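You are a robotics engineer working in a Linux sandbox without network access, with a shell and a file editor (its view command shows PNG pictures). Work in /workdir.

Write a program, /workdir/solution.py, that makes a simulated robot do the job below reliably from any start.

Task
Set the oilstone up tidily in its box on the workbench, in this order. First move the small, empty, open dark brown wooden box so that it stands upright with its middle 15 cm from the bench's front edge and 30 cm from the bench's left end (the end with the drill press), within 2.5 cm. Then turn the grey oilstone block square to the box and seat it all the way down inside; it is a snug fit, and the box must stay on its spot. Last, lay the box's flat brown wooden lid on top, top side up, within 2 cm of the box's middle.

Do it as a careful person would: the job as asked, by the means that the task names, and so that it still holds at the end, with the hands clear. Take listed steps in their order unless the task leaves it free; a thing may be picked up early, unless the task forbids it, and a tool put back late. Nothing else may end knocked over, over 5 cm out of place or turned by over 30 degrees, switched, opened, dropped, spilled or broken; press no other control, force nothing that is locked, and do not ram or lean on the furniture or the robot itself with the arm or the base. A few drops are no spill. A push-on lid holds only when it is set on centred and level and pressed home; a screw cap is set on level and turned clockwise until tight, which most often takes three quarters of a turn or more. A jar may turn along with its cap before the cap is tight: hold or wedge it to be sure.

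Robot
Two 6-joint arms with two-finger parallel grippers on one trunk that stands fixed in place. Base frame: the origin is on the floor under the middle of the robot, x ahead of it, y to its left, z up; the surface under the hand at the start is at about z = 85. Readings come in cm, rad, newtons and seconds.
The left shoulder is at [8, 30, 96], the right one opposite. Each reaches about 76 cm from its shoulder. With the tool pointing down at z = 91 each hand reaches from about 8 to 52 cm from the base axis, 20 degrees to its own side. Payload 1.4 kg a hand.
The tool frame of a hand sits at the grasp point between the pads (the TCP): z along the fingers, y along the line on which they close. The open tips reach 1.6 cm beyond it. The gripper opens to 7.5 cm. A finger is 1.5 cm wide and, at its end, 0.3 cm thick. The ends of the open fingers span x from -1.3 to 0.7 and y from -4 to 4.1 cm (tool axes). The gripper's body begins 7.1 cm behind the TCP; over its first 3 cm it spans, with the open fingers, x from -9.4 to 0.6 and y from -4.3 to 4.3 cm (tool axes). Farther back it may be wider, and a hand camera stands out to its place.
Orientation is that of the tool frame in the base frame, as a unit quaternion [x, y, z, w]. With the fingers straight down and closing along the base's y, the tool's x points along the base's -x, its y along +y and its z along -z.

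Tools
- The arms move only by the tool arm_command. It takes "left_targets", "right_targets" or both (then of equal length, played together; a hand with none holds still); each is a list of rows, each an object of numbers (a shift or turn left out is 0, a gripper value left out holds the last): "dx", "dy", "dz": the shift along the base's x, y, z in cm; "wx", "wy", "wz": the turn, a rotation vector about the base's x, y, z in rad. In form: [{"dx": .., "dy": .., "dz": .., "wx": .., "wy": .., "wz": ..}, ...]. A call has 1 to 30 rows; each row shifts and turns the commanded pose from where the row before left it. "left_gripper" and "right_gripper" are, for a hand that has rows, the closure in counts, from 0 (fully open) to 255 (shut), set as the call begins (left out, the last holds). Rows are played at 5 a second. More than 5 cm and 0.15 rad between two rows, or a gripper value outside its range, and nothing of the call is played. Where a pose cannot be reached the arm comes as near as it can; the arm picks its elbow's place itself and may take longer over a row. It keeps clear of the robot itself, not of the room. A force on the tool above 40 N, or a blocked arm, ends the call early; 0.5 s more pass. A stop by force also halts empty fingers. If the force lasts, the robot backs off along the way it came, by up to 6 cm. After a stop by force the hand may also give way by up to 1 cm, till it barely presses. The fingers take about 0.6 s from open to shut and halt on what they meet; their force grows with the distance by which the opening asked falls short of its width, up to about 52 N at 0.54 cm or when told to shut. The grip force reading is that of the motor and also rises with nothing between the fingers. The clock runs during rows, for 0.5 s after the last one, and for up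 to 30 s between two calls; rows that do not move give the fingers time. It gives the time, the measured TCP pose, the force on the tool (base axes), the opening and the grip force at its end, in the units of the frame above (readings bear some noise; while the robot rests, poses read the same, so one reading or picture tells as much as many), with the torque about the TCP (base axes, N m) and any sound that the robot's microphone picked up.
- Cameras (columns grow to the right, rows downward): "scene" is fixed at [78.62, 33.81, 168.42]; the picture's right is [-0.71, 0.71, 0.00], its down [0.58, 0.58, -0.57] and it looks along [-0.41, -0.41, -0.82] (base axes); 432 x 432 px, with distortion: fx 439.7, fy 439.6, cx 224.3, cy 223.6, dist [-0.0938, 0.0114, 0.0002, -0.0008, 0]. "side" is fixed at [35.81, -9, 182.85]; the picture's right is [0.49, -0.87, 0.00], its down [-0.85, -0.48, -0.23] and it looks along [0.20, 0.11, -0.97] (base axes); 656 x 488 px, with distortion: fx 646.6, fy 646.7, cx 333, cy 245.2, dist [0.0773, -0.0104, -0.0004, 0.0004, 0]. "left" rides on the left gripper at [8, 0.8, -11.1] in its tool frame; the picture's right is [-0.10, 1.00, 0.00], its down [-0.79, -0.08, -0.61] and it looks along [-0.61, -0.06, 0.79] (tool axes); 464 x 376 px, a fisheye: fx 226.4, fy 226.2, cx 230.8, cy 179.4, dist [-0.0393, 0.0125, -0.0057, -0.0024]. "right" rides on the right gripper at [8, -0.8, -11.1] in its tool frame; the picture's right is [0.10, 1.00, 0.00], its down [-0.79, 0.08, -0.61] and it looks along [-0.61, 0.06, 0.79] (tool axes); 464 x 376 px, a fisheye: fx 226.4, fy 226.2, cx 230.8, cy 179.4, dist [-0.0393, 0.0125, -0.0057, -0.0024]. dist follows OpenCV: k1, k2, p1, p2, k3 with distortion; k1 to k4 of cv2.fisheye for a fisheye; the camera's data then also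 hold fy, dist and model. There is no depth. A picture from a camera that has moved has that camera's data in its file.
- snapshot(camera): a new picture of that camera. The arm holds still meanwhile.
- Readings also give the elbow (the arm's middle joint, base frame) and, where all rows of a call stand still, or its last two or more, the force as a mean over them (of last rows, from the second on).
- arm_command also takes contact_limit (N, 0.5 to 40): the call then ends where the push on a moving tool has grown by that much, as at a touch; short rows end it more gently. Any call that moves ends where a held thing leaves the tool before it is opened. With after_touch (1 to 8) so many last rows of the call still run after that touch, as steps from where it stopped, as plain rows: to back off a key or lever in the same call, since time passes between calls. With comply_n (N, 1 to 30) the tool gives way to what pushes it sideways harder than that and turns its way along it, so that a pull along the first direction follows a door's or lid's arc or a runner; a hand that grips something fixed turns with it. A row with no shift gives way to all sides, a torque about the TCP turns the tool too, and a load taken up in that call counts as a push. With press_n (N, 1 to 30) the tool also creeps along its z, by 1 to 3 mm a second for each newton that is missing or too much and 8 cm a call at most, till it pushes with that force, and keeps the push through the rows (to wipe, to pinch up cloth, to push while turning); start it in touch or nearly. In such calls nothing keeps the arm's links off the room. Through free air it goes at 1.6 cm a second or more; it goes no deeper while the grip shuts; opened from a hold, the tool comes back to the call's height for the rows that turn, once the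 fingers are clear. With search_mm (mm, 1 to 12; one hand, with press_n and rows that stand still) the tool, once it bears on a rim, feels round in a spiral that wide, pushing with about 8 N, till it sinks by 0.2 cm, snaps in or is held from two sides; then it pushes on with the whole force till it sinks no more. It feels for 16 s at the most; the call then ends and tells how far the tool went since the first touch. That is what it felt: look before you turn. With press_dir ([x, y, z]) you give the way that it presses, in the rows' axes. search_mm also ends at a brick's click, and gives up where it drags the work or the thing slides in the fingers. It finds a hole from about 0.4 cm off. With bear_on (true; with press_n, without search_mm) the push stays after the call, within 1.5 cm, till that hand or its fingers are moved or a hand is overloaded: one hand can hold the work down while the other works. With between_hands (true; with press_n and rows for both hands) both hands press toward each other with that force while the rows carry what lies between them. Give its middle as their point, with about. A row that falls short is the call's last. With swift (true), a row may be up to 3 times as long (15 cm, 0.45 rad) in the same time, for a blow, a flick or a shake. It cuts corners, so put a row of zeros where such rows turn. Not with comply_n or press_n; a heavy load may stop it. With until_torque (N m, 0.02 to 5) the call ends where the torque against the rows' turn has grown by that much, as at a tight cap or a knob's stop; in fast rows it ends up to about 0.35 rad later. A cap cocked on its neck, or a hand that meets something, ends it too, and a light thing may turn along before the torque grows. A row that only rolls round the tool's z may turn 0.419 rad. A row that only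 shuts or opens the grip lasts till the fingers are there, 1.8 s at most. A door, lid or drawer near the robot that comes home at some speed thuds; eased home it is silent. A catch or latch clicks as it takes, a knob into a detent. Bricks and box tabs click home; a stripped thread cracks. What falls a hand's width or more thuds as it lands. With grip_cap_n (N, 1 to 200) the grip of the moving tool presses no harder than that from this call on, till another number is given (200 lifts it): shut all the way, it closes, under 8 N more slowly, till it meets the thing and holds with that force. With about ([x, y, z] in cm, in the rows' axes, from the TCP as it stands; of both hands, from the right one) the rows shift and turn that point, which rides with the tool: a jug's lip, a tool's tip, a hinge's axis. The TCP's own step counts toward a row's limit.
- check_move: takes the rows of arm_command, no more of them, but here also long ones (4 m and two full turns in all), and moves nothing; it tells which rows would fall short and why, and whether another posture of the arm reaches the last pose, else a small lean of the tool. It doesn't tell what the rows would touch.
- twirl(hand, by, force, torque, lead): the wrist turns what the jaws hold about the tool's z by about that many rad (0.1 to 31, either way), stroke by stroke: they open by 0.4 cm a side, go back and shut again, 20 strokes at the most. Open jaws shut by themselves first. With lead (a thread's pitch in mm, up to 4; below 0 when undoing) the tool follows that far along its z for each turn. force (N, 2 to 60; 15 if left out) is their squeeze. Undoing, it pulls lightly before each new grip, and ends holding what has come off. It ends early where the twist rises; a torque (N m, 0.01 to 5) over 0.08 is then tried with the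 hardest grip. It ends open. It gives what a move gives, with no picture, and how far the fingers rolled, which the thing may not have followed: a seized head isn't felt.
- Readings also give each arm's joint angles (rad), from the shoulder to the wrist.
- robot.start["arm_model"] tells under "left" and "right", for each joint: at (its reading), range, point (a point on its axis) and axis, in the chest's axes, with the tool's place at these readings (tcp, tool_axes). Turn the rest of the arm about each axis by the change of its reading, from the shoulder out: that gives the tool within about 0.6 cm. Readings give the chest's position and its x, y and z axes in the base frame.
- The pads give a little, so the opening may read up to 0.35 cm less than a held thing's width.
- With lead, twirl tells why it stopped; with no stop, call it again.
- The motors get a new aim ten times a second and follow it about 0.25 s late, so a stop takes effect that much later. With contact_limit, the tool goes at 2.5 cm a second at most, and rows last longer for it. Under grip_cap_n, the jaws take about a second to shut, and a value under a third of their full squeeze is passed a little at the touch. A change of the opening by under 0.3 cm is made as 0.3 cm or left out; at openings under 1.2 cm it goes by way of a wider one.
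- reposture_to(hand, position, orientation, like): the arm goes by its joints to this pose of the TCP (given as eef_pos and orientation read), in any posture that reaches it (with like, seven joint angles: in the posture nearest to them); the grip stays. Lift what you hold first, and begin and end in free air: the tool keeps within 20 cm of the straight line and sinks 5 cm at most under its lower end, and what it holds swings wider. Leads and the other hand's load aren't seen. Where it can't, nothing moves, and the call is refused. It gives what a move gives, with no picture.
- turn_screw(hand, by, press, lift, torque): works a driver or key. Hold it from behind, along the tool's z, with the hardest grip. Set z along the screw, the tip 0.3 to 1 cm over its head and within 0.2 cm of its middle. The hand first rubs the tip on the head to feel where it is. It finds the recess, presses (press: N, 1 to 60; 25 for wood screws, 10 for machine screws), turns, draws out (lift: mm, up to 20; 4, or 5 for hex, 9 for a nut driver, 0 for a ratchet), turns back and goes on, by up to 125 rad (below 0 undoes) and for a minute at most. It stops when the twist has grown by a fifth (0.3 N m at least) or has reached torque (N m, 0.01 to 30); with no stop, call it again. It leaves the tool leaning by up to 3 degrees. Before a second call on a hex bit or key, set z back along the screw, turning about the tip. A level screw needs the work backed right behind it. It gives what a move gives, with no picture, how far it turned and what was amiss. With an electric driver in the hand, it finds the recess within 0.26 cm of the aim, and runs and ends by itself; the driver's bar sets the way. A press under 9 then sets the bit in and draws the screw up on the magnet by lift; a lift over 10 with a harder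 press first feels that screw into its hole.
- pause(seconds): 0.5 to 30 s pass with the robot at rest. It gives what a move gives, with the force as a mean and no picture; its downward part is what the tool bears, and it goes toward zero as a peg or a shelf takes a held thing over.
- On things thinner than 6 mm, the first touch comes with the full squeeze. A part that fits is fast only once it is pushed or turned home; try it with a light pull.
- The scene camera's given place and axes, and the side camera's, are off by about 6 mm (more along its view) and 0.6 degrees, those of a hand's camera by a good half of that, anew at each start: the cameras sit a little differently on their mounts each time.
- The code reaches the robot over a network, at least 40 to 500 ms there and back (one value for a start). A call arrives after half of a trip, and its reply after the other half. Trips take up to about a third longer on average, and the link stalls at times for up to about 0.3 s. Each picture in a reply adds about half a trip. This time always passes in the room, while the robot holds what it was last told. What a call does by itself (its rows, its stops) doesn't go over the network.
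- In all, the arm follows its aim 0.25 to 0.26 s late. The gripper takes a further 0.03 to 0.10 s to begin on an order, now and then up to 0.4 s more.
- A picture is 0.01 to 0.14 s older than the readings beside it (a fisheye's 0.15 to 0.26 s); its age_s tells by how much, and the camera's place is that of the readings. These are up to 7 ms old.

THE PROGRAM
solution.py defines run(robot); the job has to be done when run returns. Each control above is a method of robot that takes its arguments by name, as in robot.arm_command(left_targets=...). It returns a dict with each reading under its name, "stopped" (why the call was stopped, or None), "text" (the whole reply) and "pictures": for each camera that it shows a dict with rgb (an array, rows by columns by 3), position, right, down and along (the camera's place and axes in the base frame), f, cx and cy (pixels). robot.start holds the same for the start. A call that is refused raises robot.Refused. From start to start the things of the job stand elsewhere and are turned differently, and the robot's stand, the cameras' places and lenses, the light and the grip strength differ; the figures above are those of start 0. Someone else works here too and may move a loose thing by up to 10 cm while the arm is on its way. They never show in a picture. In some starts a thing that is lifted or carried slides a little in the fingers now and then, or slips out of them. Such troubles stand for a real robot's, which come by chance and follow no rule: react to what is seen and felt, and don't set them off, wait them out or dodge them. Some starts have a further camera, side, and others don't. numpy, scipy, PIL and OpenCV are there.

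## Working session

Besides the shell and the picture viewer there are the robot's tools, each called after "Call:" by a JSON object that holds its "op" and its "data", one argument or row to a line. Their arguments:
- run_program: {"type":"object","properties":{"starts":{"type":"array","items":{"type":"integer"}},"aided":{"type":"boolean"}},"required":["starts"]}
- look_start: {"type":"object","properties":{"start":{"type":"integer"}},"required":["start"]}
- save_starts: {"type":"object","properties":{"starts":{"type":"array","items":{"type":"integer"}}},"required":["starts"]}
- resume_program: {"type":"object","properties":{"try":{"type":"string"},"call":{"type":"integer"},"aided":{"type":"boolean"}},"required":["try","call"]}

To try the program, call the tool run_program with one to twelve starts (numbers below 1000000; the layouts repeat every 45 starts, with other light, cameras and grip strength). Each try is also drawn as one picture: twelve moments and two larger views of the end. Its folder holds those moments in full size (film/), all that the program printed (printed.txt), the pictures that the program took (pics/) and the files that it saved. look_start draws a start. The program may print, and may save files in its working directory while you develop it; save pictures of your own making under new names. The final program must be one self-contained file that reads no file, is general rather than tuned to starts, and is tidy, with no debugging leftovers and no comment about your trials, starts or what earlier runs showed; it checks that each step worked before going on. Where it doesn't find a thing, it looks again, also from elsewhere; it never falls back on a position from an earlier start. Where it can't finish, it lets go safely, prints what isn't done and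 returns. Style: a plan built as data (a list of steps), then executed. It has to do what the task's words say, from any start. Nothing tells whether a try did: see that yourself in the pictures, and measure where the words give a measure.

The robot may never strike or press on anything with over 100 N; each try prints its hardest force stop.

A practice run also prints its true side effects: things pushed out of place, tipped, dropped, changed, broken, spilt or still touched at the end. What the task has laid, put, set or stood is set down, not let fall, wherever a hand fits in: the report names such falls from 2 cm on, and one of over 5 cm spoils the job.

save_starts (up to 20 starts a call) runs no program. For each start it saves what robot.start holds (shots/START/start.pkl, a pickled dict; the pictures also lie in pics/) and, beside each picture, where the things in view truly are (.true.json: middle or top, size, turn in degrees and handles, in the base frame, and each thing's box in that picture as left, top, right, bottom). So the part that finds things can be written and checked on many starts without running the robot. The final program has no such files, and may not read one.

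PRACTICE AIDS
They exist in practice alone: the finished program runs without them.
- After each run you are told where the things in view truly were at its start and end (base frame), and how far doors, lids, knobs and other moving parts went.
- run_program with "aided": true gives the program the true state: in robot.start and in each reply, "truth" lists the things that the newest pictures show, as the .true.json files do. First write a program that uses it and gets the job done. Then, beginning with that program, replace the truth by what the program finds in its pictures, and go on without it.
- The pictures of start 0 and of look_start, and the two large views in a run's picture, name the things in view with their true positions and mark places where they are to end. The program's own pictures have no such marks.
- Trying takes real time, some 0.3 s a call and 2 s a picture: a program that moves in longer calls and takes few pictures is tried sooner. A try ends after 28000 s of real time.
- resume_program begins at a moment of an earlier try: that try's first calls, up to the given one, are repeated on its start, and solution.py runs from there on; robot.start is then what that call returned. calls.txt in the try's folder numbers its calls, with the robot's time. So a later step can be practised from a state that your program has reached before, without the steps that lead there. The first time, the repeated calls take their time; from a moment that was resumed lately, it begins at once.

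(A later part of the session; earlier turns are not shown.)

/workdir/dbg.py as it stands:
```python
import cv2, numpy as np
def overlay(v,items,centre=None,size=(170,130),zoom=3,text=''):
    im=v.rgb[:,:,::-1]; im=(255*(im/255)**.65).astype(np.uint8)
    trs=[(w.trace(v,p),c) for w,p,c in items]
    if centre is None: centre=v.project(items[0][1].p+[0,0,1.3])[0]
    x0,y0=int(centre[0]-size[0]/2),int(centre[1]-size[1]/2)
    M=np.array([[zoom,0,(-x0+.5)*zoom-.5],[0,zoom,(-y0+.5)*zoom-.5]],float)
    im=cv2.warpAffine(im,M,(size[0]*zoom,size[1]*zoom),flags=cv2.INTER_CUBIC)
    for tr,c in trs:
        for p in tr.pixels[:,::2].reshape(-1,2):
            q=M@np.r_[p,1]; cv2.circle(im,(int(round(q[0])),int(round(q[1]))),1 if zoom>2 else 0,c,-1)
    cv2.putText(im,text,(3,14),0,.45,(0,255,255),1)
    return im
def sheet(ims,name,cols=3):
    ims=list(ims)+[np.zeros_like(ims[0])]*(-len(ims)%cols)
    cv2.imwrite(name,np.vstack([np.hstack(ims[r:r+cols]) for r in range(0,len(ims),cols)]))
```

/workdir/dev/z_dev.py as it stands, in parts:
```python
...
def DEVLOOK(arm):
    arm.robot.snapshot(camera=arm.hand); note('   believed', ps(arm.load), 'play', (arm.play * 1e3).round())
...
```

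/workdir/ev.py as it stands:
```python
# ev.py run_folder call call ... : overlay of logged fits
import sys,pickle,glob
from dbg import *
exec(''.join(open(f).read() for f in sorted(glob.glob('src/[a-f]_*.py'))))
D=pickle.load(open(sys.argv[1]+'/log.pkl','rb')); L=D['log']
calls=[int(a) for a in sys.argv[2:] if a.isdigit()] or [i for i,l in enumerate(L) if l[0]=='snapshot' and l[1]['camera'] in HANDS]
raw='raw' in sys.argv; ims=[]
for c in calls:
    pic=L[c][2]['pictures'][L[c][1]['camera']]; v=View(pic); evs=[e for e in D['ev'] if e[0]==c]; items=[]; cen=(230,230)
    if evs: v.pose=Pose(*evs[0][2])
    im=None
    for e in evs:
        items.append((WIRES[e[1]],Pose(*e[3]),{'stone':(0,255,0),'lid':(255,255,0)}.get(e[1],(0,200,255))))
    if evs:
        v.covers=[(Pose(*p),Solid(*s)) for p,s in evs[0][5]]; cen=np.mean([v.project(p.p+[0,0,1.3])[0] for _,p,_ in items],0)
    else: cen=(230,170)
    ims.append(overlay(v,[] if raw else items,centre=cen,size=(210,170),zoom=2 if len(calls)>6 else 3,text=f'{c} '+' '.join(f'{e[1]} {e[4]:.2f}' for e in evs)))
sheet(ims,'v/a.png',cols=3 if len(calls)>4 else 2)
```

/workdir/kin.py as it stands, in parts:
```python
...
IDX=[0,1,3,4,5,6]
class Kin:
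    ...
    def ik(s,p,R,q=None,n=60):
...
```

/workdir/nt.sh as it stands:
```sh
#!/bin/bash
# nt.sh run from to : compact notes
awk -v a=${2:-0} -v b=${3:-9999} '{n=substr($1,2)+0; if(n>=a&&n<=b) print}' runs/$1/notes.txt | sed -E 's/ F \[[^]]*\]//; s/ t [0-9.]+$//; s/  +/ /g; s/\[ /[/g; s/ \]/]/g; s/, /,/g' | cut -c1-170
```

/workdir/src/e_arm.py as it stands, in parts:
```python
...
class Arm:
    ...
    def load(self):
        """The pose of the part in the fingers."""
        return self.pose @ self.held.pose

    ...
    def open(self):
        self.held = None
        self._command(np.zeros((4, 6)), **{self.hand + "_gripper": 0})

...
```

Call:
{"op": "run_program", "data": {
  "starts": [0,1,2,3,4,5],
  "aided": true
}}

```text
start 0: the program ran to its end; ended at 197 s after 120 calls; force stops 0; side effects: none; picture: runs/007_start0/film.png
truly, at the start (base frame, cm): oilstone box middle [57.0, -1.3, 86.3], turned -60.0 degrees; workbench left end top [53.0, 11.0, 85.0], turned -90.0 degrees; oilstone middle [52.0, 29.7, 86.3], turned 140.0 degrees; oilstone box top [57.0, -1.3, 85.5], turned -60.0 degrees; oilstone box lid middle [49.7, -28.5, 85.5], turned -69.0 degrees; raw lid casting middle [68.0, -26.5, 85.7], turned -90.0 degrees; lid blank middle [68.0, -36.0, 85.5], turned -90.0 degrees; lid blank middle [69.5, -31.5, 85.5], turned -90.0 degrees; raw lid casting middle [69.5, -22.5, 85.7], turned -90.0 degrees; needle file middle [66.7, -46.5, 85.1], turned -86.0 degrees; mixing cup middle [71.0, -17.5, 87.4], turned -90.0 degrees; safety goggles middle [75.0, 20.0, 88.7], turned -75.0 degrees; stirring stick middle [75.0, -26.5, 85.1], turned -82.0 degrees; silicone lid mould middle [73.0, -45.0, 86.6], turned -90.0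 degrees; kitchen scale tare button middle [69.5, -7.5, 86.9], slid to -0.0 (shut 0.0, open 0.2); part-a resin bottle middle [81.5, -35.0, 90.6], turned -80.0 degrees
truly, at the end (base frame, cm): oilstone box middle [56.2, 3.0, 86.3], turned -41.0 degrees; workbench left end top [53.0, 11.0, 85.0], turned -90.0 degrees; oilstone middle [56.2, 2.9, 86.8], turned 139.0 degrees; oilstone box top [56.2, 3.0, 85.5], turned -41.0 degrees; oilstone box lid middle [56.2, 2.8, 88.2], turned -41.0 degrees
truly, parts that move: kitchen scale tare button slides from 0 (shut) to 2 (open) mm: -0 at the start, -0 to -0 on the way, -0 at the end; drill chuck turns from 0 (shut) to 360 (open) degrees: 0 at the start, 0 to 0 on the way, 0 at the end; drill press switch turns from -24 (shut) to 24 (open) degrees: -24 at the start, -24 to -24 on the way, -24 at the end; drill feed lever turns from 0 (shut) to 80 (open) degrees: -0 at the start, -0 to -0 on the way, -0 at the end
The oilstone is set up in its box.
calls 121

start 1: the program ran to its end; ended at 273 s after 195 calls; force stops 0; side effects: none; picture: runs/007_start1/film.png
truly, at the start (base frame, cm): oilstone box middle [68.1, -9.7, 86.3], turned -47.0 degrees; workbench left end top [58.0, 21.0, 85.0], turned -90.0 degrees; oilstone middle [49.0, 30.7, 86.3], turned -150.0 degrees; oilstone box top [68.1, -9.7, 85.5], turned -47.0 degrees; oilstone box lid middle [57.1, -24.4, 85.5], turned -58.0 degrees; needle file middle [71.7, -36.5, 85.1], turned -86.0 degrees; lid blank middle [73.0, -26.0, 85.5], turned -90.0 degrees; lid blank middle [74.5, -21.5, 85.5], turned -90.0 degrees; raw lid casting middle [73.0, -16.5, 85.7], turned -90.0 degrees; safety goggles middle [80.0, 30.0, 88.7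], turned -75.0 degrees; silicone lid mould middle [78.0, -35.0, 86.6], turned -90.0 degrees; raw lid casting middle [74.5, -12.5, 85.7], turned -90.0 degrees; stirring stick middle [80.0, -16.5, 85.1], turned -82.0 degrees; red marking pen middle [78.7, -47.4, 85.3], turned 136.0 degrees; mixing cup middle [76.0, -7.5, 87.4], turned -90.0 degrees; kitchen scale tare button middle [74.5, 2.5, 86.9], slid to -0.0 (shut 0.0, open 0.2)
truly, at the end (base frame, cm): oilstone box middle [60.4, 12.5, 86.3], turned -18.0 degrees; workbench left end top [58.0, 21.0, 85.0], turned -90.0 degrees; oilstone middle [60.3, 12.5, 86.8], turned 162.0 degrees; oilstone box top [60.4, 12.5, 85.5], turned -18.0 degrees; oilstone box lid middle [60.5, 12.8, 88.5], turned -18.0 degrees
truly, parts that move: kitchen scale tare button slides from 0 (shut) to 2 (open) mm: -0 at the start, -0 to -0 on the way, -0 at the end; drill press switch turns from -24 (shut) to 24 (open) degrees: -24 at the start, -24 to -24 on the way, -24 at the end; drill chuck turns from 0 (shut) to 360 (open) degrees: 0 at the start, 0 to 0 on the way, 0 at the end; drill feed lever turns from 0 (shut) to 80 (open) degrees: -0 at the start, -0 to -0 on the way, -0 at the end; drill quill slides from 0 (shut) to 34 (open) mm: -0 at the start, -0 to -0 on the way, -0 at the end
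Setback: the box has left the fingers
Setback: the stone lies the other way round
Setback: the left hand does not get where it should
Setback: not found: ['filled']
Setback: not found: ['filled']
Setback: not found: ['filled']
Setback: not found: ['filled']
Setback: not found: ['filled']
Setback: not found: ['filled']
Not done: lay the lid on top
calls 196

start 2: the program ran to its end; ended at 200 s after 115 calls; force stops 0; side effects: none; picture: runs/007_start2/film.png
truly, at the start (base frame, cm): oilstone box middle [61.2, -15.7, 86.3], turned -118.0 degrees; workbench left end top [53.0, 11.0, 85.0], turned -90.0 degrees; oilstone middle [52.1, 18.2, 86.3], turned 125.0 degrees; oilstone box top [61.2, -15.7, 85.5], turned -118.0 degrees; oilstone box lid middle [45.7, -25.8, 85.5], turned -100.0 degrees; raw lid casting middle [68.0, -26.5, 85.7], turned -90.0 degrees; lid blank middle [68.0, -36.0, 85.5], turned -90.0 degrees; lid blank middle [69.5, -31.5, 85.5], turned -90.0 degrees; raw lid casting middle [69.5, -22.5, 85.7], turned -90.0 degrees; needle file middle [66.7, -46.5, 85.1], turned -86.0 degrees; mixing cup middle [71.0, -17.5, 87.4], turned -90.0 degrees; safety goggles middle [75.0, 20.0, 88.7], turned -75.0 degrees; stirring stick middle [75.0, -26.5, 85.1], turned -82.0 degrees; silicone lid mould middle [73.0, -45.0, 86.6], turned -90.0 degrees; kitchen scale tare button middle [69.5, -7.5, 86.9], slid to -0.0 (shut 0.0, open 0.2); part-a resin bottle middle [81.5, -35.0, 90.6], turned -80.0 degrees
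truly, at the end (base frame, cm): oilstone box middle [55.5, 3.0, 86.3], turned -43.0 degrees; workbench left end top [53.0, 11.0, 85.0], turned -90.0 degrees; oilstone middle [55.4, 3.0, 86.8], turned 137.0 degrees; oilstone box top [55.5, 3.0, 85.5], turned -43.0 degrees; oilstone box lid middle [55.5, 2.6, 88.7], turned -44.0 degrees
truly, parts that move: kitchen scale tare button slides from 0 (shut) to 2 (open) mm: -0 at the start, -0 to -0 on the way, -0 at the end; drill press switch turns from -24 (shut) to 24 (open) degrees: -24 at the start, -24 to -24 on the way, -24 at the end; drill chuck turns from 0 (shut) to 360 (open) degrees: 0 at the start, 0 to 0 on the way, 0 at the end; drill quill slides from 0 (shut) to 34 (open) mm: -0 at the start, -0 to -0 on the way, -0 at the end
The oilstone is set up in its box.
calls 116

start 3: the program ran to its end; ended at 233 s after 156 calls; force stops 0; side effects: none; picture: runs/007_start3/film.png
truly, at the start (base frame, cm): oilstone box middle [61.1, -7.4, 86.3], turned 51.0 degrees; workbench left end top [58.0, 21.0, 85.0], turned -90.0 degrees; oilstone middle [48.8, 13.3, 86.3], turned 22.0 degrees; oilstone box top [61.1, -7.4, 85.5], turned 51.0 degrees; oilstone box lid middle [60.5, -30.4, 85.5], turned 111.0 degrees; needle file middle [71.7, -36.5, 85.1], turned -86.0 degrees; lid blank middle [73.0, -26.0, 85.5], turned -90.0 degrees; lid blank middle [74.5, -21.5, 85.5], turned -90.0 degrees; raw lid casting middle [73.0, -16.5, 85.7], turned -90.0 degrees; safety goggles middle [80.0, 30.0, 88.7], turned -75.0 degrees; silicone lid mould middle [78.0, -35.0, 86.6], turned -90.0 degrees; raw lid casting middle [74.5, -12.5, 85.7], turned -90.0 degrees; stirring stick middle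 [80.0, -16.5, 85.1], turned -82.0 degrees; mixing cup middle [76.0, -7.5, 87.4], turned -90.0 degrees; red marking pen middle [78.7, -47.4, 85.3], turned 136.0 degrees; kitchen scale tare button middle [74.5, 2.5, 86.9], slid to -0.0 (shut 0.0, open 0.2)
truly, at the end (base frame, cm): oilstone box middle [60.3, 13.3, 86.3], turned 70.0 degrees; workbench left end top [58.0, 21.0, 85.0], turned -90.0 degrees; oilstone box top [60.3, 13.3, 85.5], turned 70.0 degrees; oilstone box lid middle [60.2, 13.4, 88.5], turned 71.0 degrees
truly, parts that move: kitchen scale tare button slides from 0 (shut) to 2 (open) mm: -0 at the start, -0 to -0 on the way, -0 at the end; drill press switch turns from -24 (shut) to 24 (open) degrees: -24 at the start, -24 to -24 on the way, -24 at the end
Setback: the box has left the fingers
The oilstone is set up in its box.
calls 157

start 4: the program ran to its end; ended at 210 s after 106 calls; force stops 0; side effects: none; picture: runs/007_start4/film.png
truly, at the start (base frame, cm): oilstone box middle [62.0, 0.9, 86.3], turned -60.0 degrees; workbench left end top [58.0, 16.0, 85.0], turned -90.0 degrees; oilstone middle [59.3, 33.8, 86.3], turned -107.0 degrees; oilstone box top [62.0, 0.9, 85.5], turned -60.0 degrees; oilstone box lid middle [64.5, -11.6, 85.5], turned -104.0 degrees; lid blank middle [73.0, -31.0, 85.5], turned -90.0 degrees; needle file middle [71.7, -41.5, 85.1], turned -86.0 degrees; raw lid casting middle [73.0, -21.5, 85.7], turned -90.0 degrees; lid blank middle [74.5, -26.5, 85.5], turned -90.0 degrees; raw lid casting middle [74.5, -17.5, 85.7], turned -90.0 degrees; safety goggles middle [80.0, 25.0, 88.7], turned -75.0 degrees; silicone lid mould middle [78.0, -40.0, 86.6], turned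 -90.0 degrees; mixing cup middle [76.0, -12.5, 87.4], turned -90.0 degrees; stirring stick middle [80.0, -21.5, 85.1], turned -82.0 degrees; kitchen scale tare button middle [74.5, -2.5, 86.9], slid to -0.0 (shut 0.0, open 0.2)
truly, at the end (base frame, cm): oilstone box middle [60.6, 7.2, 86.3], turned -40.0 degrees; workbench left end top [58.0, 16.0, 85.0], turned -90.0 degrees; oilstone middle [59.3, 33.8, 86.3], turned -107.0 degrees; oilstone box top [60.6, 7.2, 85.5], turned -40.0 degrees; oilstone box lid middle [64.5, -11.6, 85.5], turned -104.0 degrees; safety goggles middle [80.0, 25.0, 88.7], turned -75.0 degrees; kitchen scale tare button middle [74.5, -2.5, 86.9], slid to -0.0 (shut 0.0, open 0.2); kitchen scale middle [81.5, 2.0, 85.9], turned -90.0 degrees; drill press switch middle [95.1, 28.0, 104.2], turned to -24.0 degrees (shut -24.0, open 24.0); drill chuck middle [100.0, 28.0, 96.4], turned to 0.0 degrees (shut 0.0, open 360.0); drill quill middle [100.0, 28.0, 101.4], slid to -0.0 (shut 0.0, open 3.4); drill feed lever middle [98.7, 22.9, 107.7], turned to -0.0 degrees (shut 0.0, open 80.0)
truly, parts that move: kitchen scale tare button slides from 0 (shut) to 2 (open) mm: -0 at the start, -0 to -0 on the way, -0 at the end; drill press switch turns from -24 (shut) to 24 (open) degrees: -24 at the start, -24 to -24 on the way, -24 at the end; drill chuck turns from 0 (shut) to 360 (open) degrees: 0 at the start, 0 to 0 on the way, 0 at the end; drill quill slides from 0 (shut) to 34 (open) mm: -0 at the start, -0 to -0 on the way, -0 at the end; drill feed lever turns from 0 (shut) to 80 (open) degrees: -0 at the start, -0 to -0 on the way, -0 at the end
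Setback: the left hand does not get where it should
Setback: the left hand does not get where it should
Setback: the left hand does not get where it should
Setback: the left hand does not get where it should
Setback: the left hand does not get where it should
Setback: the left hand does not get where it should
Setback: the left hand does not get where it should
Setback: the left hand does not get where it should
Setback: the left hand does not get where it should
Setback: the left hand does not get where it should
Setback: the left hand does not get where it should
Not done: seat the stone in the box; lay the lid on top
calls 107

start 5: the program ran to its end; ended at 180 s after 131 calls; force stops 0; side effects: none; picture: runs/007_start5/film.png
truly, at the start (base frame, cm): oilstone box middle [57.5, -3.6, 86.3], turned -83.0 degrees; workbench left end top [53.0, 21.0, 85.0], turned -90.0 degrees; oilstone middle [59.3, 36.7, 86.3], turned 55.0 degrees; oilstone box top [57.5, -3.6, 85.5], turned -83.0 degrees; oilstone box lid middle [48.4, -25.4, 85.5], turned 60.0 degrees; needle file middle [66.7, -36.5, 85.1], turned -86.0 degrees; lid blank middle [68.0, -26.0, 85.5], turned -90.0 degrees; lid blank middle [69.5, -21.5, 85.5], turned -90.0 degrees; raw lid casting middle [68.0, -16.5, 85.7], turned -90.0 degrees; safety goggles middle [75.0, 30.0, 88.7], turned -75.0 degrees; silicone lid mould middle [73.0, -35.0, 86.6], turned -90.0 degrees; raw lid casting middle [69.5, -12.5, 85.7], turned -90.0 degrees; stirring stick middle [75.0, -16.5, 85.1], turned -82.0 degrees; red marking pen middle [73.7, -47.4, 85.3], turned 136.0 degrees; mixing cup middle [71.0, -7.5, 87.4], turned -90.0 degrees; kitchen scale tare button middle [69.5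, 2.5, 86.9], slid to -0.0 (shut 0.0, open 0.2)
truly, at the end (base frame, cm): oilstone box middle [55.3, 13.2, 86.3], turned -38.0 degrees; workbench left end top [53.0, 21.0, 85.0], turned -90.0 degrees; oilstone middle [55.3, 13.1, 86.8], turned -38.0 degrees; oilstone box top [55.3, 13.2, 85.5], turned -38.0 degrees; oilstone box lid middle [55.7, 13.3, 88.7], turned 142.0 degrees
truly, parts that move: kitchen scale tare button slides from 0 (shut) to 2 (open) mm: -0 at the start, -0 to -0 on the way, -0 at the end; drill press switch turns from -24 (shut) to 24 (open) degrees: -24 at the start, -24 to -24 on the way, -24 at the end; drill chuck turns from 0 (shut) to 360 (open) degrees: 0 at the start, 0 to 0 on the way, 0 at the end; drill quill slides from 0 (shut) to 34 (open) mm: -0 at the start, -0 to -0 on the way, -0 at the end; drill feed lever turns from 0 (shut) to 80 (open) degrees: -0 at the start, -0 to -0 on the way, -0 at the end; disc sander switch turns from -24 (shut) to 24 (open) degrees: -24 at the start, -24 to -24 on the way, -24 at the end
Setback: the right hand does not get where it should
Setback: not found: ['filled']
Setback: not found: ['filled']
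Setback: not found: ['filled']
Setback: not found: ['filled']
Setback: not found: ['filled']
Setback: not found: ['filled']
Setback: not found: ['filled']
Setback: not found: ['filled']
Setback: not found: ['filled']
Not done: lay the lid on top
calls 132
```

```bash
cd /workdir
sb(){ for n in $(grep SETBACK runs/$1/notes.txt | grep -v "not found" | head -$2 | sed -E 's/\[([0-9]+)\].*/\1/'); do echo "--- $1 $n"; ./nt.sh $1 $((n-$3)) $n; done; }
sb 007_start1 3 3; sb 007_start3 1 2; sb 007_start4 2 5; sb 007_start5 1 7
```

```text
--- 007_start1 23
[20] snap right box:[67.7,-9.8,89.4],-46,t0 stone:[49.0,30.7,86.3],-150,t0 lid:[57.1,-24.4,85.5],-58,t0
[20] LOAD box sc 0.70 n 38 d [0.17 0.03 -0.06] rot [-0. 1.5 -0.3] at [67.95 -9.84 88.23] y136.3 l1.0
[21] cmd r [-5.46 3.55 -0.14] [0.6 0.6 -15.4] -> [61.92,-7.12,91.3] op 5.91 
[22] cmd r [-5.34 3.75 0.17] [1.1 -0. -15.4] -> [56.71,-3.26,91.65] op 5.91 
[23] cmd r [-5.54 3.47 -0.33] [1.4 0.8 -15.1] -> [53.73,-1.47,91.5] op 0.0 stopped in row 4 (right hand): the held thing left the tool; the commanded pose is now the meas
[23] SETBACK the box has left the fingers
--- 007_start1 73
[70] cmd l [0.1 -0.24 -1.83] [-1. -0.2 -0.6] -> [48.98,31.08,89.64] op 7.48 
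[70] miss [-0.06 -0.07 0.04] [-0.6 0.1 0.]
[71] snap left box:[60.6,11.7,86.3],-18,t0 stone:[49.0,30.7,86.3],-150,t0 lid:[57.1,-24.4,85.5],-58,t0
[71] SIGHT left stone sc 0.57 n 24 d [0.04 -0.1 0.19] rot [-1.7 -1. 0.1] off [-0.33 0.89 0.37] slant [-2.3 1.3 0.1]
[72] cmd l [0.39 -0.93 -2.06] [-2.4 -0.9 0.] -> [49.47,30.15,87.64] op 7.48 
[72] miss [-0.15 0.02 -0.03] [0.2 -0. -0.1]
[73] cmd l [0. 0. 0.] [0. 0. 0.] 255 -> [49.47,30.08,87.56] op 4.75 
[73] SETBACK the stone lies the other way round
--- 007_start1 176
[173] cmd l [2.93 7.87 -0.73] [1.6 0.9 -3.7] -> [60.59,12.42,92.43] op 6.37 
[174] cmd l [0.02 0.12 -0.88] [0.5 1. -0.2] -> [60.72,12.48,92.07] op 6.37 
[175] cmd l [-0.11 0.06 -0.52] [0.2 0.8 0.1] -> [60.75,12.45,91.87] op 6.37 
[176] cmd l [-0.14 0.09 -0.32] [0.2 0.4 0.3] -> [60.42,12.74,90.42] op 6.37 
[176] SETBACK the left hand does not get where it should
--- 007_start3 19
[17] cmd l [-0.08 0.09 -0.78] [0.4 0.6 0.1] -> [60.63,-7.25,90.58] op 5.94 
[17] miss [-0.11 0.08 0.09] [0.1 0.1 -0.2]
[18] snap left box:[60.8,-7.2,89.1],51,t0 stone:[48.8,13.3,86.3],22,t0 lid:[60.5,-30.4,85.5],111,t0
[18] LOAD box sc 0.60 n 38 d [0.02 0.02 -0.16] rot [0.4 0.4 0.1] at [60.67 -6.97 87.82] y53.1 l0.5
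[19] cmd l [-0.36 6.81 -0.01] [0.1 -0.1 2.3] -> [60.36,-0.56,90.59] op 0.0 stopped in row 7 (left hand): the held thing left the tool; the commanded pose is now the measu
[19] SETBACK the box has left the fingers
--- 007_start4 40
[35] cmd l [-0.68 0.57 3.95] [0. -0. 0.] -> [56.35,9.37,97.91] op 7.51 
[36] cmd l [-35.35 23.64 2.09] [17.9 51. 37.3] -> [21.61,32.96,100.6] op 7.51 
[36] miss [-0.61 0.05 -0.6] [-0.2 0.3 0.1]
[37] snap scene box:[60.6,7.2,86.3],-40,t0 stone:[59.3,33.8,86.3],-107,t0 lid:[64.5,-11.6,85.5],-104,t0
[38] snap side box:[60.6,7.2,86.3],-40,t0 stone:[59.3,33.8,86.3],-107,t0 lid:[64.5,-11.6,85.5],-104,t0
[38] SURVEY spot [60.1 7.81] box: [60.66 7.02 85.] y140.0 l0.0 stone: [59.33 33.7 85.] y72.8 l0.0 lid: [64.64 -11.93 85.] y76.7 l0.0
[38] PICK stone left cost 9.2 tilt 50 twist 70 slack 2.7 -> twist 17 slack 2.8 [60.87 7.03 88.39] y-40.0 l11.3
[39] cmd l [36.33 -3.74 -4.69] [31.2 -42.8 67.9] -> [60.17,29.14,97.24] op 7.51 
[40] cmd l [-2.23 0.08 -1.33] [2.7 8.4 -0.1] -> [61.25,28.91,96.81] op 7.51 
[40] SETBACK the left hand does not get where it should
--- 007_start4 46
[41] cmd l [-40.25 4.1 3.19] [-23. 49.7 -72.4] -> [17.44,33.76,100.15] op 7.51 
[42] cmd l [3.56 -0.75 -0.15] [-6.7 -0. 7.5] -> [21.01,32.86,99.43] op 7.51 
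[42] miss [-0.01 0.15 0.57] [0.5 -1.7 0.2]
[43] snap scene box:[60.6,7.2,86.3],-40,t0 stone:[59.3,33.8,86.3],-107,t0 lid:[64.5,-11.6,85.5],-104,t0
[44] snap side box:[60.6,7.2,86.3],-40,t0 stone:[59.3,33.8,86.3],-107,t0 lid:[64.5,-11.6,85.5],-104,t0
[44] SURVEY spot [60.1 7.81] box: [60.66 7.02 85.] y140.0 l0.0 stone: [59.32 33.7 85.] y72.7 l0.0 lid: [64.64 -11.92 85.] y76.7 l0.0
[44] PICK stone left cost 9.1 tilt 50 twist 69 slack 2.7 -> twist 17 slack 2.8 [60.87 7.04 88.39] y-40.0 l11.3
[45] cmd l [36.91 -3.63 -3.52] [33. -44.2 67.8] -> [60.58,29.14,96.92] op 7.51 
[46] cmd l [-2.66 0.09 -1.01] [2. 8.1 0.3] -> [60.35,29.09,94.76] op 7.51 
[46] SETBACK the left hand does not get where it should
--- 007_start5 103
[96] snap right box:[55.4,13.3,86.3],-38,t0 stone:[55.4,13.2,86.8],-38,t0 lid:[49.9,17.5,89.8],144,t2
[96] LOAD lid sc 0.71 n 20 d [0. 0. 0.] rot [0. 0. 0.] at [49.82 18.12 89.66] y142.3 l0.6
[96] SIGHT right filled sc 0.57 n 43 d [-0.68 0.23 0.23] rot [0.6 1.9 -1.] off [0.34 0.24 -0.12] slant [-2.2 -2.1 -0.]
[97] cmd r [0. 0. 0.19] [-0. 0. -0.] -> [49.6,17.15,90.84] op 5.97 
[97] miss [-0.01 0.06 0.29] [0.1 -0.1 -0.1]
[98] cmd r [5.39 -4.4 0.3] [0.7 2.4 -1.2] -> [54.98,12.74,91.17] op 5.97 
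[98] miss [0.01 0.01 -0.03] [0. 0.2 0.1]
[99] snap right box:[55.4,13.3,86.3],-38,t0 stone:[55.4,13.2,86.8],-38,t0 lid:[55.0,13.3,90.1],143,t1
[99] LOAD lid sc 0.70 n 20 d [0. 0. 0.] rot [0. 0. 0.] at [55.64 13.49 89.49] y141.0 l0.1
[99] SIGHT right filled sc 0.65 n 40 d [0.08 -0.26 -0.08] rot [-1.7 1. -0.5] off [0.14 0.31 -0.06] slant [-0.5 -3.1 -0.1]
[100] cmd r [0.24 -0.08 -1.05] [-1.7 1.2 -0.3] -> [55.39,12.59,90.16] op 5.97 
[101] cmd r [-0.21 0.09 0.02] [0.2 -0. 0.2] -> [55.08,12.79,89.62] op 5.97 
[102] cmd r [0.1 -0.11 0.56] [0.1 -0.4 -0.3] -> [55.0,12.64,89.76] op 5.97 
[103] cmd r [0.18 0.04 0.42] [0.3 -0.5 -0.1] -> [55.32,12.79,91.31] op 5.97 
[103] SETBACK the right hand does not get where it should
```

```bash
cd /workdir && cat > t9.py <<'EOF'
import sys,pickle,numpy as np
from kin import *
np.set_printoptions(precision=0,suppress=True,linewidth=200,formatter={'float':lambda x:f'{x:4.0f}'})
def series(run,h):
    L=pickle.load(open(run+'/log.pkl','rb'))['log']; s=L[0][2]
    k=Kin(s['arm_model'][h],np.array(s['chest position']))
    p=np.array(s[h+'_eef_pos']); R=Rot.from_quat(s[h+'_orientation']).as_matrix(); qa=k.ik(p,R)[0]; q=np.array(s[h+'_joint angles'])[IDX]
    for i,(n,kw,r) in enumerate(L):
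        if n!='arm_command' or h+'_targets' not in kw: continue
        for j,row in enumerate(kw[h+'_targets']):
            p=p+[row.get(c,0) for c in('dx','dy','dz')]; R=Rot.from_rotvec([row.get(c,0) for c in('wx','wy','wz')]).as_matrix()@R
            if j==0: q1=k.ik(p,R,qa,n=300)[0]
        if r['stopped']: p=np.array(r[h+'_eef_pos']); R=Rot.from_quat(r[h+'_orientation']).as_matrix()
        qa2=k.ik(p,R,qa,n=300)[0]; q2=np.array(r[h+'_joint angles'])[IDX]
        yield i,q1-qa,qa2-q1,q2-q,qa2-q2,r
        qa,q=qa2,q2
if __name__=='__main__':
    for i,tu,dc,dq,lag,r in series(sys.argv[1],sys.argv[2]):
        if int(sys.argv[3])<=i<=int(sys.argv[4]): print(f'{i:3d} take',tu[1:4]*1e3,'dcmd',dc[1:4]*1e3,'dq',dq[1:4]*1e3,'lag',lag[1:4]*1e3, r[sys.argv[2]+'_contact_force'])
EOF
python3 t9.py runs/007_start5 right 76 106; echo; python3 t9.py runs/007_start1 left 160 180
```

```text
 77 take [  23    0  -16] dcmd [ 362   65 -1039] dq [ 376   74 -1035] lag [  11  -14   -9] [-0.3, 0.6, 0.9]
 79 take [   0   17    1] dcmd [ 109   51 -196] dq [ 108   59 -201] lag [  12   -5   -4] [-0.1, 1.0, 2.3]
 81 take [   0    0    0] dcmd [  57    8  -76] dq [  54   12  -83] lag [  15   -9    3] [-1.3, 0.9, 2.4]
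 83 take [   0    0    0] dcmd [  70   12  -91] dq [  77    4  -74] lag [   8   -1  -14] [-2.2, -0.1, 2.2]
 84 take [ -23   -0   -0] dcmd [  -9   13  -19] dq [  -9    5  -17] lag [ -15    7  -16] [3.5, 2.1, -0.1]
 85 take [  -0    0   -0] dcmd [  -1    9   -1] dq [  -2   16  -12] lag [ -14   -0   -5] [4.1, 0.7, -0.8]
 86 take [   0    0    0] dcmd [   0    0    0] dq [  -3    5   -9] lag [ -11   -5    4] [3.3, 1.5, 0.2]
 87 take [   0  -18   16] dcmd [ -68  -42  115] dq [ -70  -47  126] lag [  -8  -18    8] [-3.0, -1.9, -2.7]
 89 take [   0    0    0] dcmd [ -13  -17   30] dq [  -9  -16   26] lag [ -13  -18   12] [0.7, -1.2, -1.6]
 90 take [  -1   18  -16] dcmd [  17  -22  -53] dq [  -2   -4  -53] lag [   6  -18   -3] [-3.6, -0.9, -0.6]
 91 take [   0    0    0] dcmd [  79  -84  -48] dq [  81  -94  -40] lag [   4   -8  -11] [-1.0, -1.3, 0.6]
 92 take [   0    0    0] dcmd [  94 -115  -26] dq [  90 -111  -33] lag [   8  -12   -5] [-3.1, -3.2, 0.0]
 93 take [   0   -0   16] dcmd [ 132 -189   32] dq [ 128 -182   35] lag [  12  -19    9] [-3.6, -3.6, -0.8]
 94 take [   0    0    0] dcmd [ 172 -281   84] dq [ 173 -286   86] lag [  10  -14    7] [-2.6, -2.5, 0.8]
 95 take [   0    0    0] dcmd [ 242 -428  187] dq [ 239 -431  185] lag [  14  -11    9] [-0.1, 0.1, 0.0]
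 97 take [   0    0    0] dcmd [  -1   -6    7] dq [   1    0    3] lag [  12  -17   13] [-3.3, -4.4, -0.4]
 98 take [   1   -0    0] dcmd [ 103 -218  147] dq [  91 -194  133] lag [  25  -41   27] [-6.5, -4.2, -1.4]
100 take [   0   -0    0] dcmd [  68 -111   78] dq [  74 -124   87] lag [  19  -28   19] [0.9, -0.9, 0.0]
101 take [ -23   17  -15] dcmd [ -14   28  -16] dq [  -4   26  -19] lag [ -14   -9    6] [6.1, 4.9, -0.6]
102 take [  -0    1   14] dcmd [  -8   -3    6] dq [ -10   11    2] lag [ -13  -23   24] [3.2, 2.6, -1.3]
103 take [   2  -20    1] dcmd [   1  -13    3] dq [   0  -46   22] lag [ -10  -10    6] [-5.4, -2.6, -2.4]
104 take [   0    4  -16] dcmd [  -4   25  -21] dq [ -11   26  -33] lag [  -2   -8    2] [5.7, 3.4, 0.8]
105 take [   0    0    0] dcmd [ -14   45  -31] dq [  -2   42  -24] lag [ -14   -5   -5] [5.1, 4.8, 0.9]
106 take [   0    0    0] dcmd [  -1   19  -18] dq [  -5   27  -27] lag [ -10  -12    4] [-1.9, -1.4, -1.4]

160 take [   0   22    0] dcmd [  87    4  -97] dq [  87   15  -89] lag [  10   -8    5] [-2.6, 1.7, 0.2]
161 take [ -34  -14    1] dcmd [  -4   -6  -11] dq [  -8   -6  -19] lag [ -19  -21   14] [1.6, -0.7, -1.6]
163 take [  33    2   -0] dcmd [  64  -38  -15] dq [  66  -35  -11] lag [  12  -23    9] [-4.4, 4.2, -0.8]
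165 take [   0    0    0] dcmd [  62  -27  -44] dq [  68  -41  -33] lag [   7   -9   -1] [-5.9, 5.4, -1.2]
166 take [   0    0    0] dcmd [   0    0    0] dq [  -2    0  -14] lag [   9   -9   13] [-0.2, 0.6, 0.0]
167 take [ -30   -2   19] dcmd [ -34  -50   84] dq [ -38  -45  105] lag [ -18  -16   12] [-2.7, 3.0, -3.3]
169 take [  -1   23  -18] dcmd [ -20   21  -13] dq [ -17   30  -18] lag [ -22   -2   -2] [-2.2, 0.3, -1.8]
170 take [  -0   -0    4] dcmd [  31  -87   55] dq [   5  -77   47] lag [   4  -11   10] [-6.9, 4.0, -2.7]
172 take [   0    0    0] dcmd [   0    0    0] dq [   0    0    0] lag [   4  -11   10] [-6.3, 1.9, -0.8]
173 take [ -31   21  -18] dcmd [   5   12   -1] dq [ -16   23  -12] lag [  -6   -1    3] [-4.0, 0.8, -1.2]
174 take [   0    0    0] dcmd [  22  -12   10] dq [   9   -6    0] lag [   7   -7   13] [-5.4, -0.4, -0.7]
175 take [   1   -1    0] dcmd [  12   -6   10] dq [  14  -17   12] lag [   5    2   11] [-0.4, 0.6, 1.4]
176 take [   1   21  -18] dcmd [   0   10   -3] dq [  12   23   -5] lag [  -6   10   -5] [-6.3, 1.9, -1.2]
177 take [   0    0    0] dcmd [   1   16  -17] dq [   0    0  -10] lag [  -5   26  -12] [0.2, -0.5, 1.4]
178 take [ -31   -1    1] dcmd [  -4   25  -21] dq [  -9   22  -23] lag [ -31   28   -9] [9.1, -3.0, 1.9]
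179 take [   0    0    0] dcmd [  -1  -33   34] dq [   0  -10   21] lag [ -32    5    4] [-0.4, 0.5, -3.1]
180 take [   0    0    0] dcmd [   0    0    0] dq [  -2    0    0] lag [ -30    5    4] [0.0, -0.3, -2.7]
```

```bash
cd /workdir && python3 - <<'EOF'
import pickle
L=pickle.load(open('runs/007_start4/log.pkl','rb'))['log']
for i in (39,40): print(L[i][2]['left_joint angles'], L[i][2]['text'][:700])
L=pickle.load(open('runs/007_start1/log.pkl','rb'))['log']
print(L[23][2]['stopped'])
EOF
grep -h -E "PICK|SURVEY" runs/007_start1/notes.txt | cut -c1-200 | head -14; grep -h PICK runs/007_start[0235]/notes.txt | cut -c1-130;  ./nt.sh 007_start1 63 71 | grep SIGHT;  OMP_NUM_THREADS=1 python3 ev.py runs/007_start1 67 69 71 77
```

```text
[0.194, 1.004, 0.0, 0.48, 1.386, 2.419, 1.414] clock: 67.4
left_eef_pos: [60.17, 29.14, 97.24]
left_orientation: [-0.563, 0.708, 0.194, 0.38]
left_contact_force: [-12.5, 5.5, -5.4]
left_ft_torque: [-0.25, -0.81, -0.02]
left_opening: 7.51
left_gripper_force: 0.0
left_joint angles: [0.194, 1.004, 0.0, 0.48, 1.386, 2.419, 1.414]
left_elbow: [29.8, 25.3, 110.19]
right_eef_pos: [20.95, -33.34, 100.12]
right_orientation: [0.001, 1.0, 0.0, 0.006]
right_contact_force: [0.1, 0.5, -0.9]
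right_ft_torque: [-0.04, 0.0, -0.01]
right_opening: 7.51
right_gripper_force: 0.2
right_joint angles: [-0.173, -0.297, 0.0, 1.99, 1.435, 1.569, -0.171]
right_elbow: [0.4, -29.01, 121.21]
left joints allow a turn about the tool's z of: [0.0, -0.524]
chest position: 
[0.194, 1.016, 0.0, 0.485, 1.33, 2.419, 1.414] clock: 68.5
left_eef_pos: [61.25, 28.91, 96.81]
left_orientation: [-0.568, 0.702, 0.18, 0.39]
left_contact_force: [-12.2, 6.9, -6.0]
left_ft_torque: [-0.31, -1.2, -0.02]
left_opening: 7.51
left_gripper_force: 0.2
left_joint angles: [0.194, 1.016, 0.0, 0.485, 1.33, 2.419, 1.414]
left_elbow: [30.02, 25.3, 109.92]
left hand out of reach, approached as far as the arm can: row 2 (row 2: joint 4 at its end (1 is at the shoulder); short by 1.1 cm and 0.087 rad)
right_eef_pos: [20.95, -33.33, 100.12]
right_orientation: [0.001, 1.0, 0.0, 0.006]
right_contact_force: [1.0, 1.2, 0.1]
right_ft_torque: [-0.02, -0.04, -0.02]
right_opening: 7.51
right_gripper_force: 0.1
right_joint angles: [-0.173, -0.297, 
stopped in row 4 (right hand): the held thing left the tool; the commanded pose is now the measured one
[6] SURVEY spot [60.34 12.57] box: [68.39 -9.48 85.  ] y133.0 l0.0 stone: [49.36 30.5  85.  ] y121.2 l0.0 lid: [ 57.4 -24.2  85. ] y122.1 l0.0
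[6] PICK box right cost 9.0 tilt 50 twist 25 slack 1.5 -> twist 34 slack 10.3 [51.84  0.58 85.  ] y90.0 l0.0
[29] SURVEY spot [60.34 12.57] box: [57.06 -3.31 85.  ] y103.9 l0.0 stone: [49.27 30.47 85.  ] y120.5 l0.0 lid: [ 57.42 -24.19  85.  ] y121.9 l0.0
[29] PICK box left cost 5.0 tilt 50 twist 43 slack 2.9 -> twist 2 slack 11.4 [60.34 12.57 85.  ] y160.0 l0.0
[65] SURVEY spot [60.34 12.57] box: [60.88 11.72 85.  ] y162.2 l0.0 stone: [49.27 30.48 85.  ] y120.7 l0.0 lid: [ 57.41 -24.19  85.  ] y122.1 l0.0
[65] PICK stone left cost 5.0 tilt 45 twist 61 slack 13.7 -> twist 1 slack 3.5 [60.97 11.53 88.39] y162.2 l11.3
[80] SURVEY spot [60.34 12.57] box: [60.9  11.74 85.  ] y162.1 l0.0 stone: [49.22 30.44 85.  ] y-150.4 l0.0 lid: [ 57.4  -24.19  85.  ] y122.1 l0.0
[80] PICK stone left cost 3.9 tilt 45 twist 29 slack 20.2 -> twist 0 slack 3.5 [60.99 11.56 88.39] y162.1 l11.3
[124] SURVEY spot [60.34 12.57] lid: [ 57.4  -24.19  85.  ] y122.1 l0.0 filled: [60.57 12.5  85.  ] y162.3 l0.0
[124] PICK lid right cost 1.4 tilt 25 twist 26 slack 5.4 -> twist 17 slack 5.5 [51.84 -5.42 85.  ] y135.0 l0.0
[157] SURVEY spot [60.34 12.57] lid: [51.69 -5.49 85.  ] y133.9 l0.0 filled: [60.57 12.51 85.  ] y162.4 l0.0
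[157] PICK lid left cost 0.9 tilt 35 twist 8 slack 4.5 -> twist 0 slack 4.3 [60.57 12.51 87.7 ] y162.4 l0.0
[6] PICK box right cost 1.1 tilt 40 twist 1 slack 5.9 -> twist 17 slack 4.9 [55.09  2.61 85.  ] y140.0 l0.0
[32] PICK stone left cost 4.1 tilt 45 twist 40 slack 15.8 -> twist 12 slack 3.7 [55.89  2.73 88.39] y139.7 l11.3
[77] PICK lid right cost 1.6 tilt 40 twist 19 slack 19.3 -> twist 16 slack 3.6 [56.13  2.64 87.7 ] y139.3 l0.0
[6] PICK box right cost 1.9 tilt 40 twist 42 slack 4.2 -> twist 17 slack 5.3 [54.74  2.31 85.  ] y140.0 l0.0
[39] PICK stone left cost 4.3 tilt 45 twist 41 slack 14.6 -> twist 14 slack 3.5 [55.46  2.03 88.39] y136.6 l11.3
[80] PICK lid right cost 1.2 tilt 40 twist 15 slack 23.6 -> twist 14 slack 4.6 [55.14  2.44 87.7 ] y137.5 l0.0
[6] PICK box left cost 4.5 tilt 50 twist 5 slack 2.2 -> twist 13 slack 11.9 [59.65 13.51 85.  ] y60.0 l0.0
[25] PICK box left cost 1.7 tilt 45 twist 4 slack 4.0 -> twist 3 slack 10.2 [59.65 13.51 85.  ] y70.0 l0.0
[54] PICK stone left cost 4.1 tilt 45 twist 48 slack 14.7 -> twist 2 slack 4.4 [60.48 13.49 88.39] y71.0 l11.3
[96] PICK lid right cost 2.4 tilt 30 twist 23 slack 4.9 -> twist 52 slack 4.6 [51.15 -4.49 85.  ] y67.5 l0.0
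[125] PICK lid left cost 0.8 tilt 35 twist 18 slack 4.7 -> twist 2 slack 4.9 [60.21 13.58 87.7 ] y71.0 l0.0
[6] PICK box right cost 3.1 tilt 50 twist 19 slack 9.3 -> twist 9 slack 2.9 [55.26 13.34 85.  ] y140.0 l0.0
[34] PICK stone left cost 3.2 tilt 40 twist 48 slack 5.5 -> twist 21 slack 4.2 [56.22 13.44 88.39] y-39.1 l11.3
[76] PICK lid right cost 7.2 tilt 50 twist 37 slack 21.5 -> twist 11 slack 2.0 [55.69 13.48 87.7 ] y142.1 l0.0
[67] SIGHT left stone sc 0.66 n 24 d [0.63 -0.37 -0.92] rot [5.2 0.3 -3.9] off [-0.67 1.43 0.46] slant [-5.2 -0.2 0.]
[69] SIGHT left stone sc 0.57 n 24 d [-0.23 0.35 0.01] rot [-1.1 -0.5 -0.4] off [-0.38 0.94 0.5] slant [-4.1 0.3 0.]
[71] SIGHT left stone sc 0.57 n 24 d [0.04 -0.1 0.19] rot [-1.7 -1. 0.1] off [-0.33 0.89 0.37] slant [-2.3 1.3 0.1]Traceback (most recent call last):
  File "/workdir/ev.py", line 9, in <module>
    pic=L[c][2]['pictures'][L[c][1]['camera']]; v=View(pic); evs=[e for e in D['ev'] if e[0]==c]; items=[]; cen=(230,230)
                            ~~~~~~~^^^^^^^^^^
KeyError: 'camera'
```

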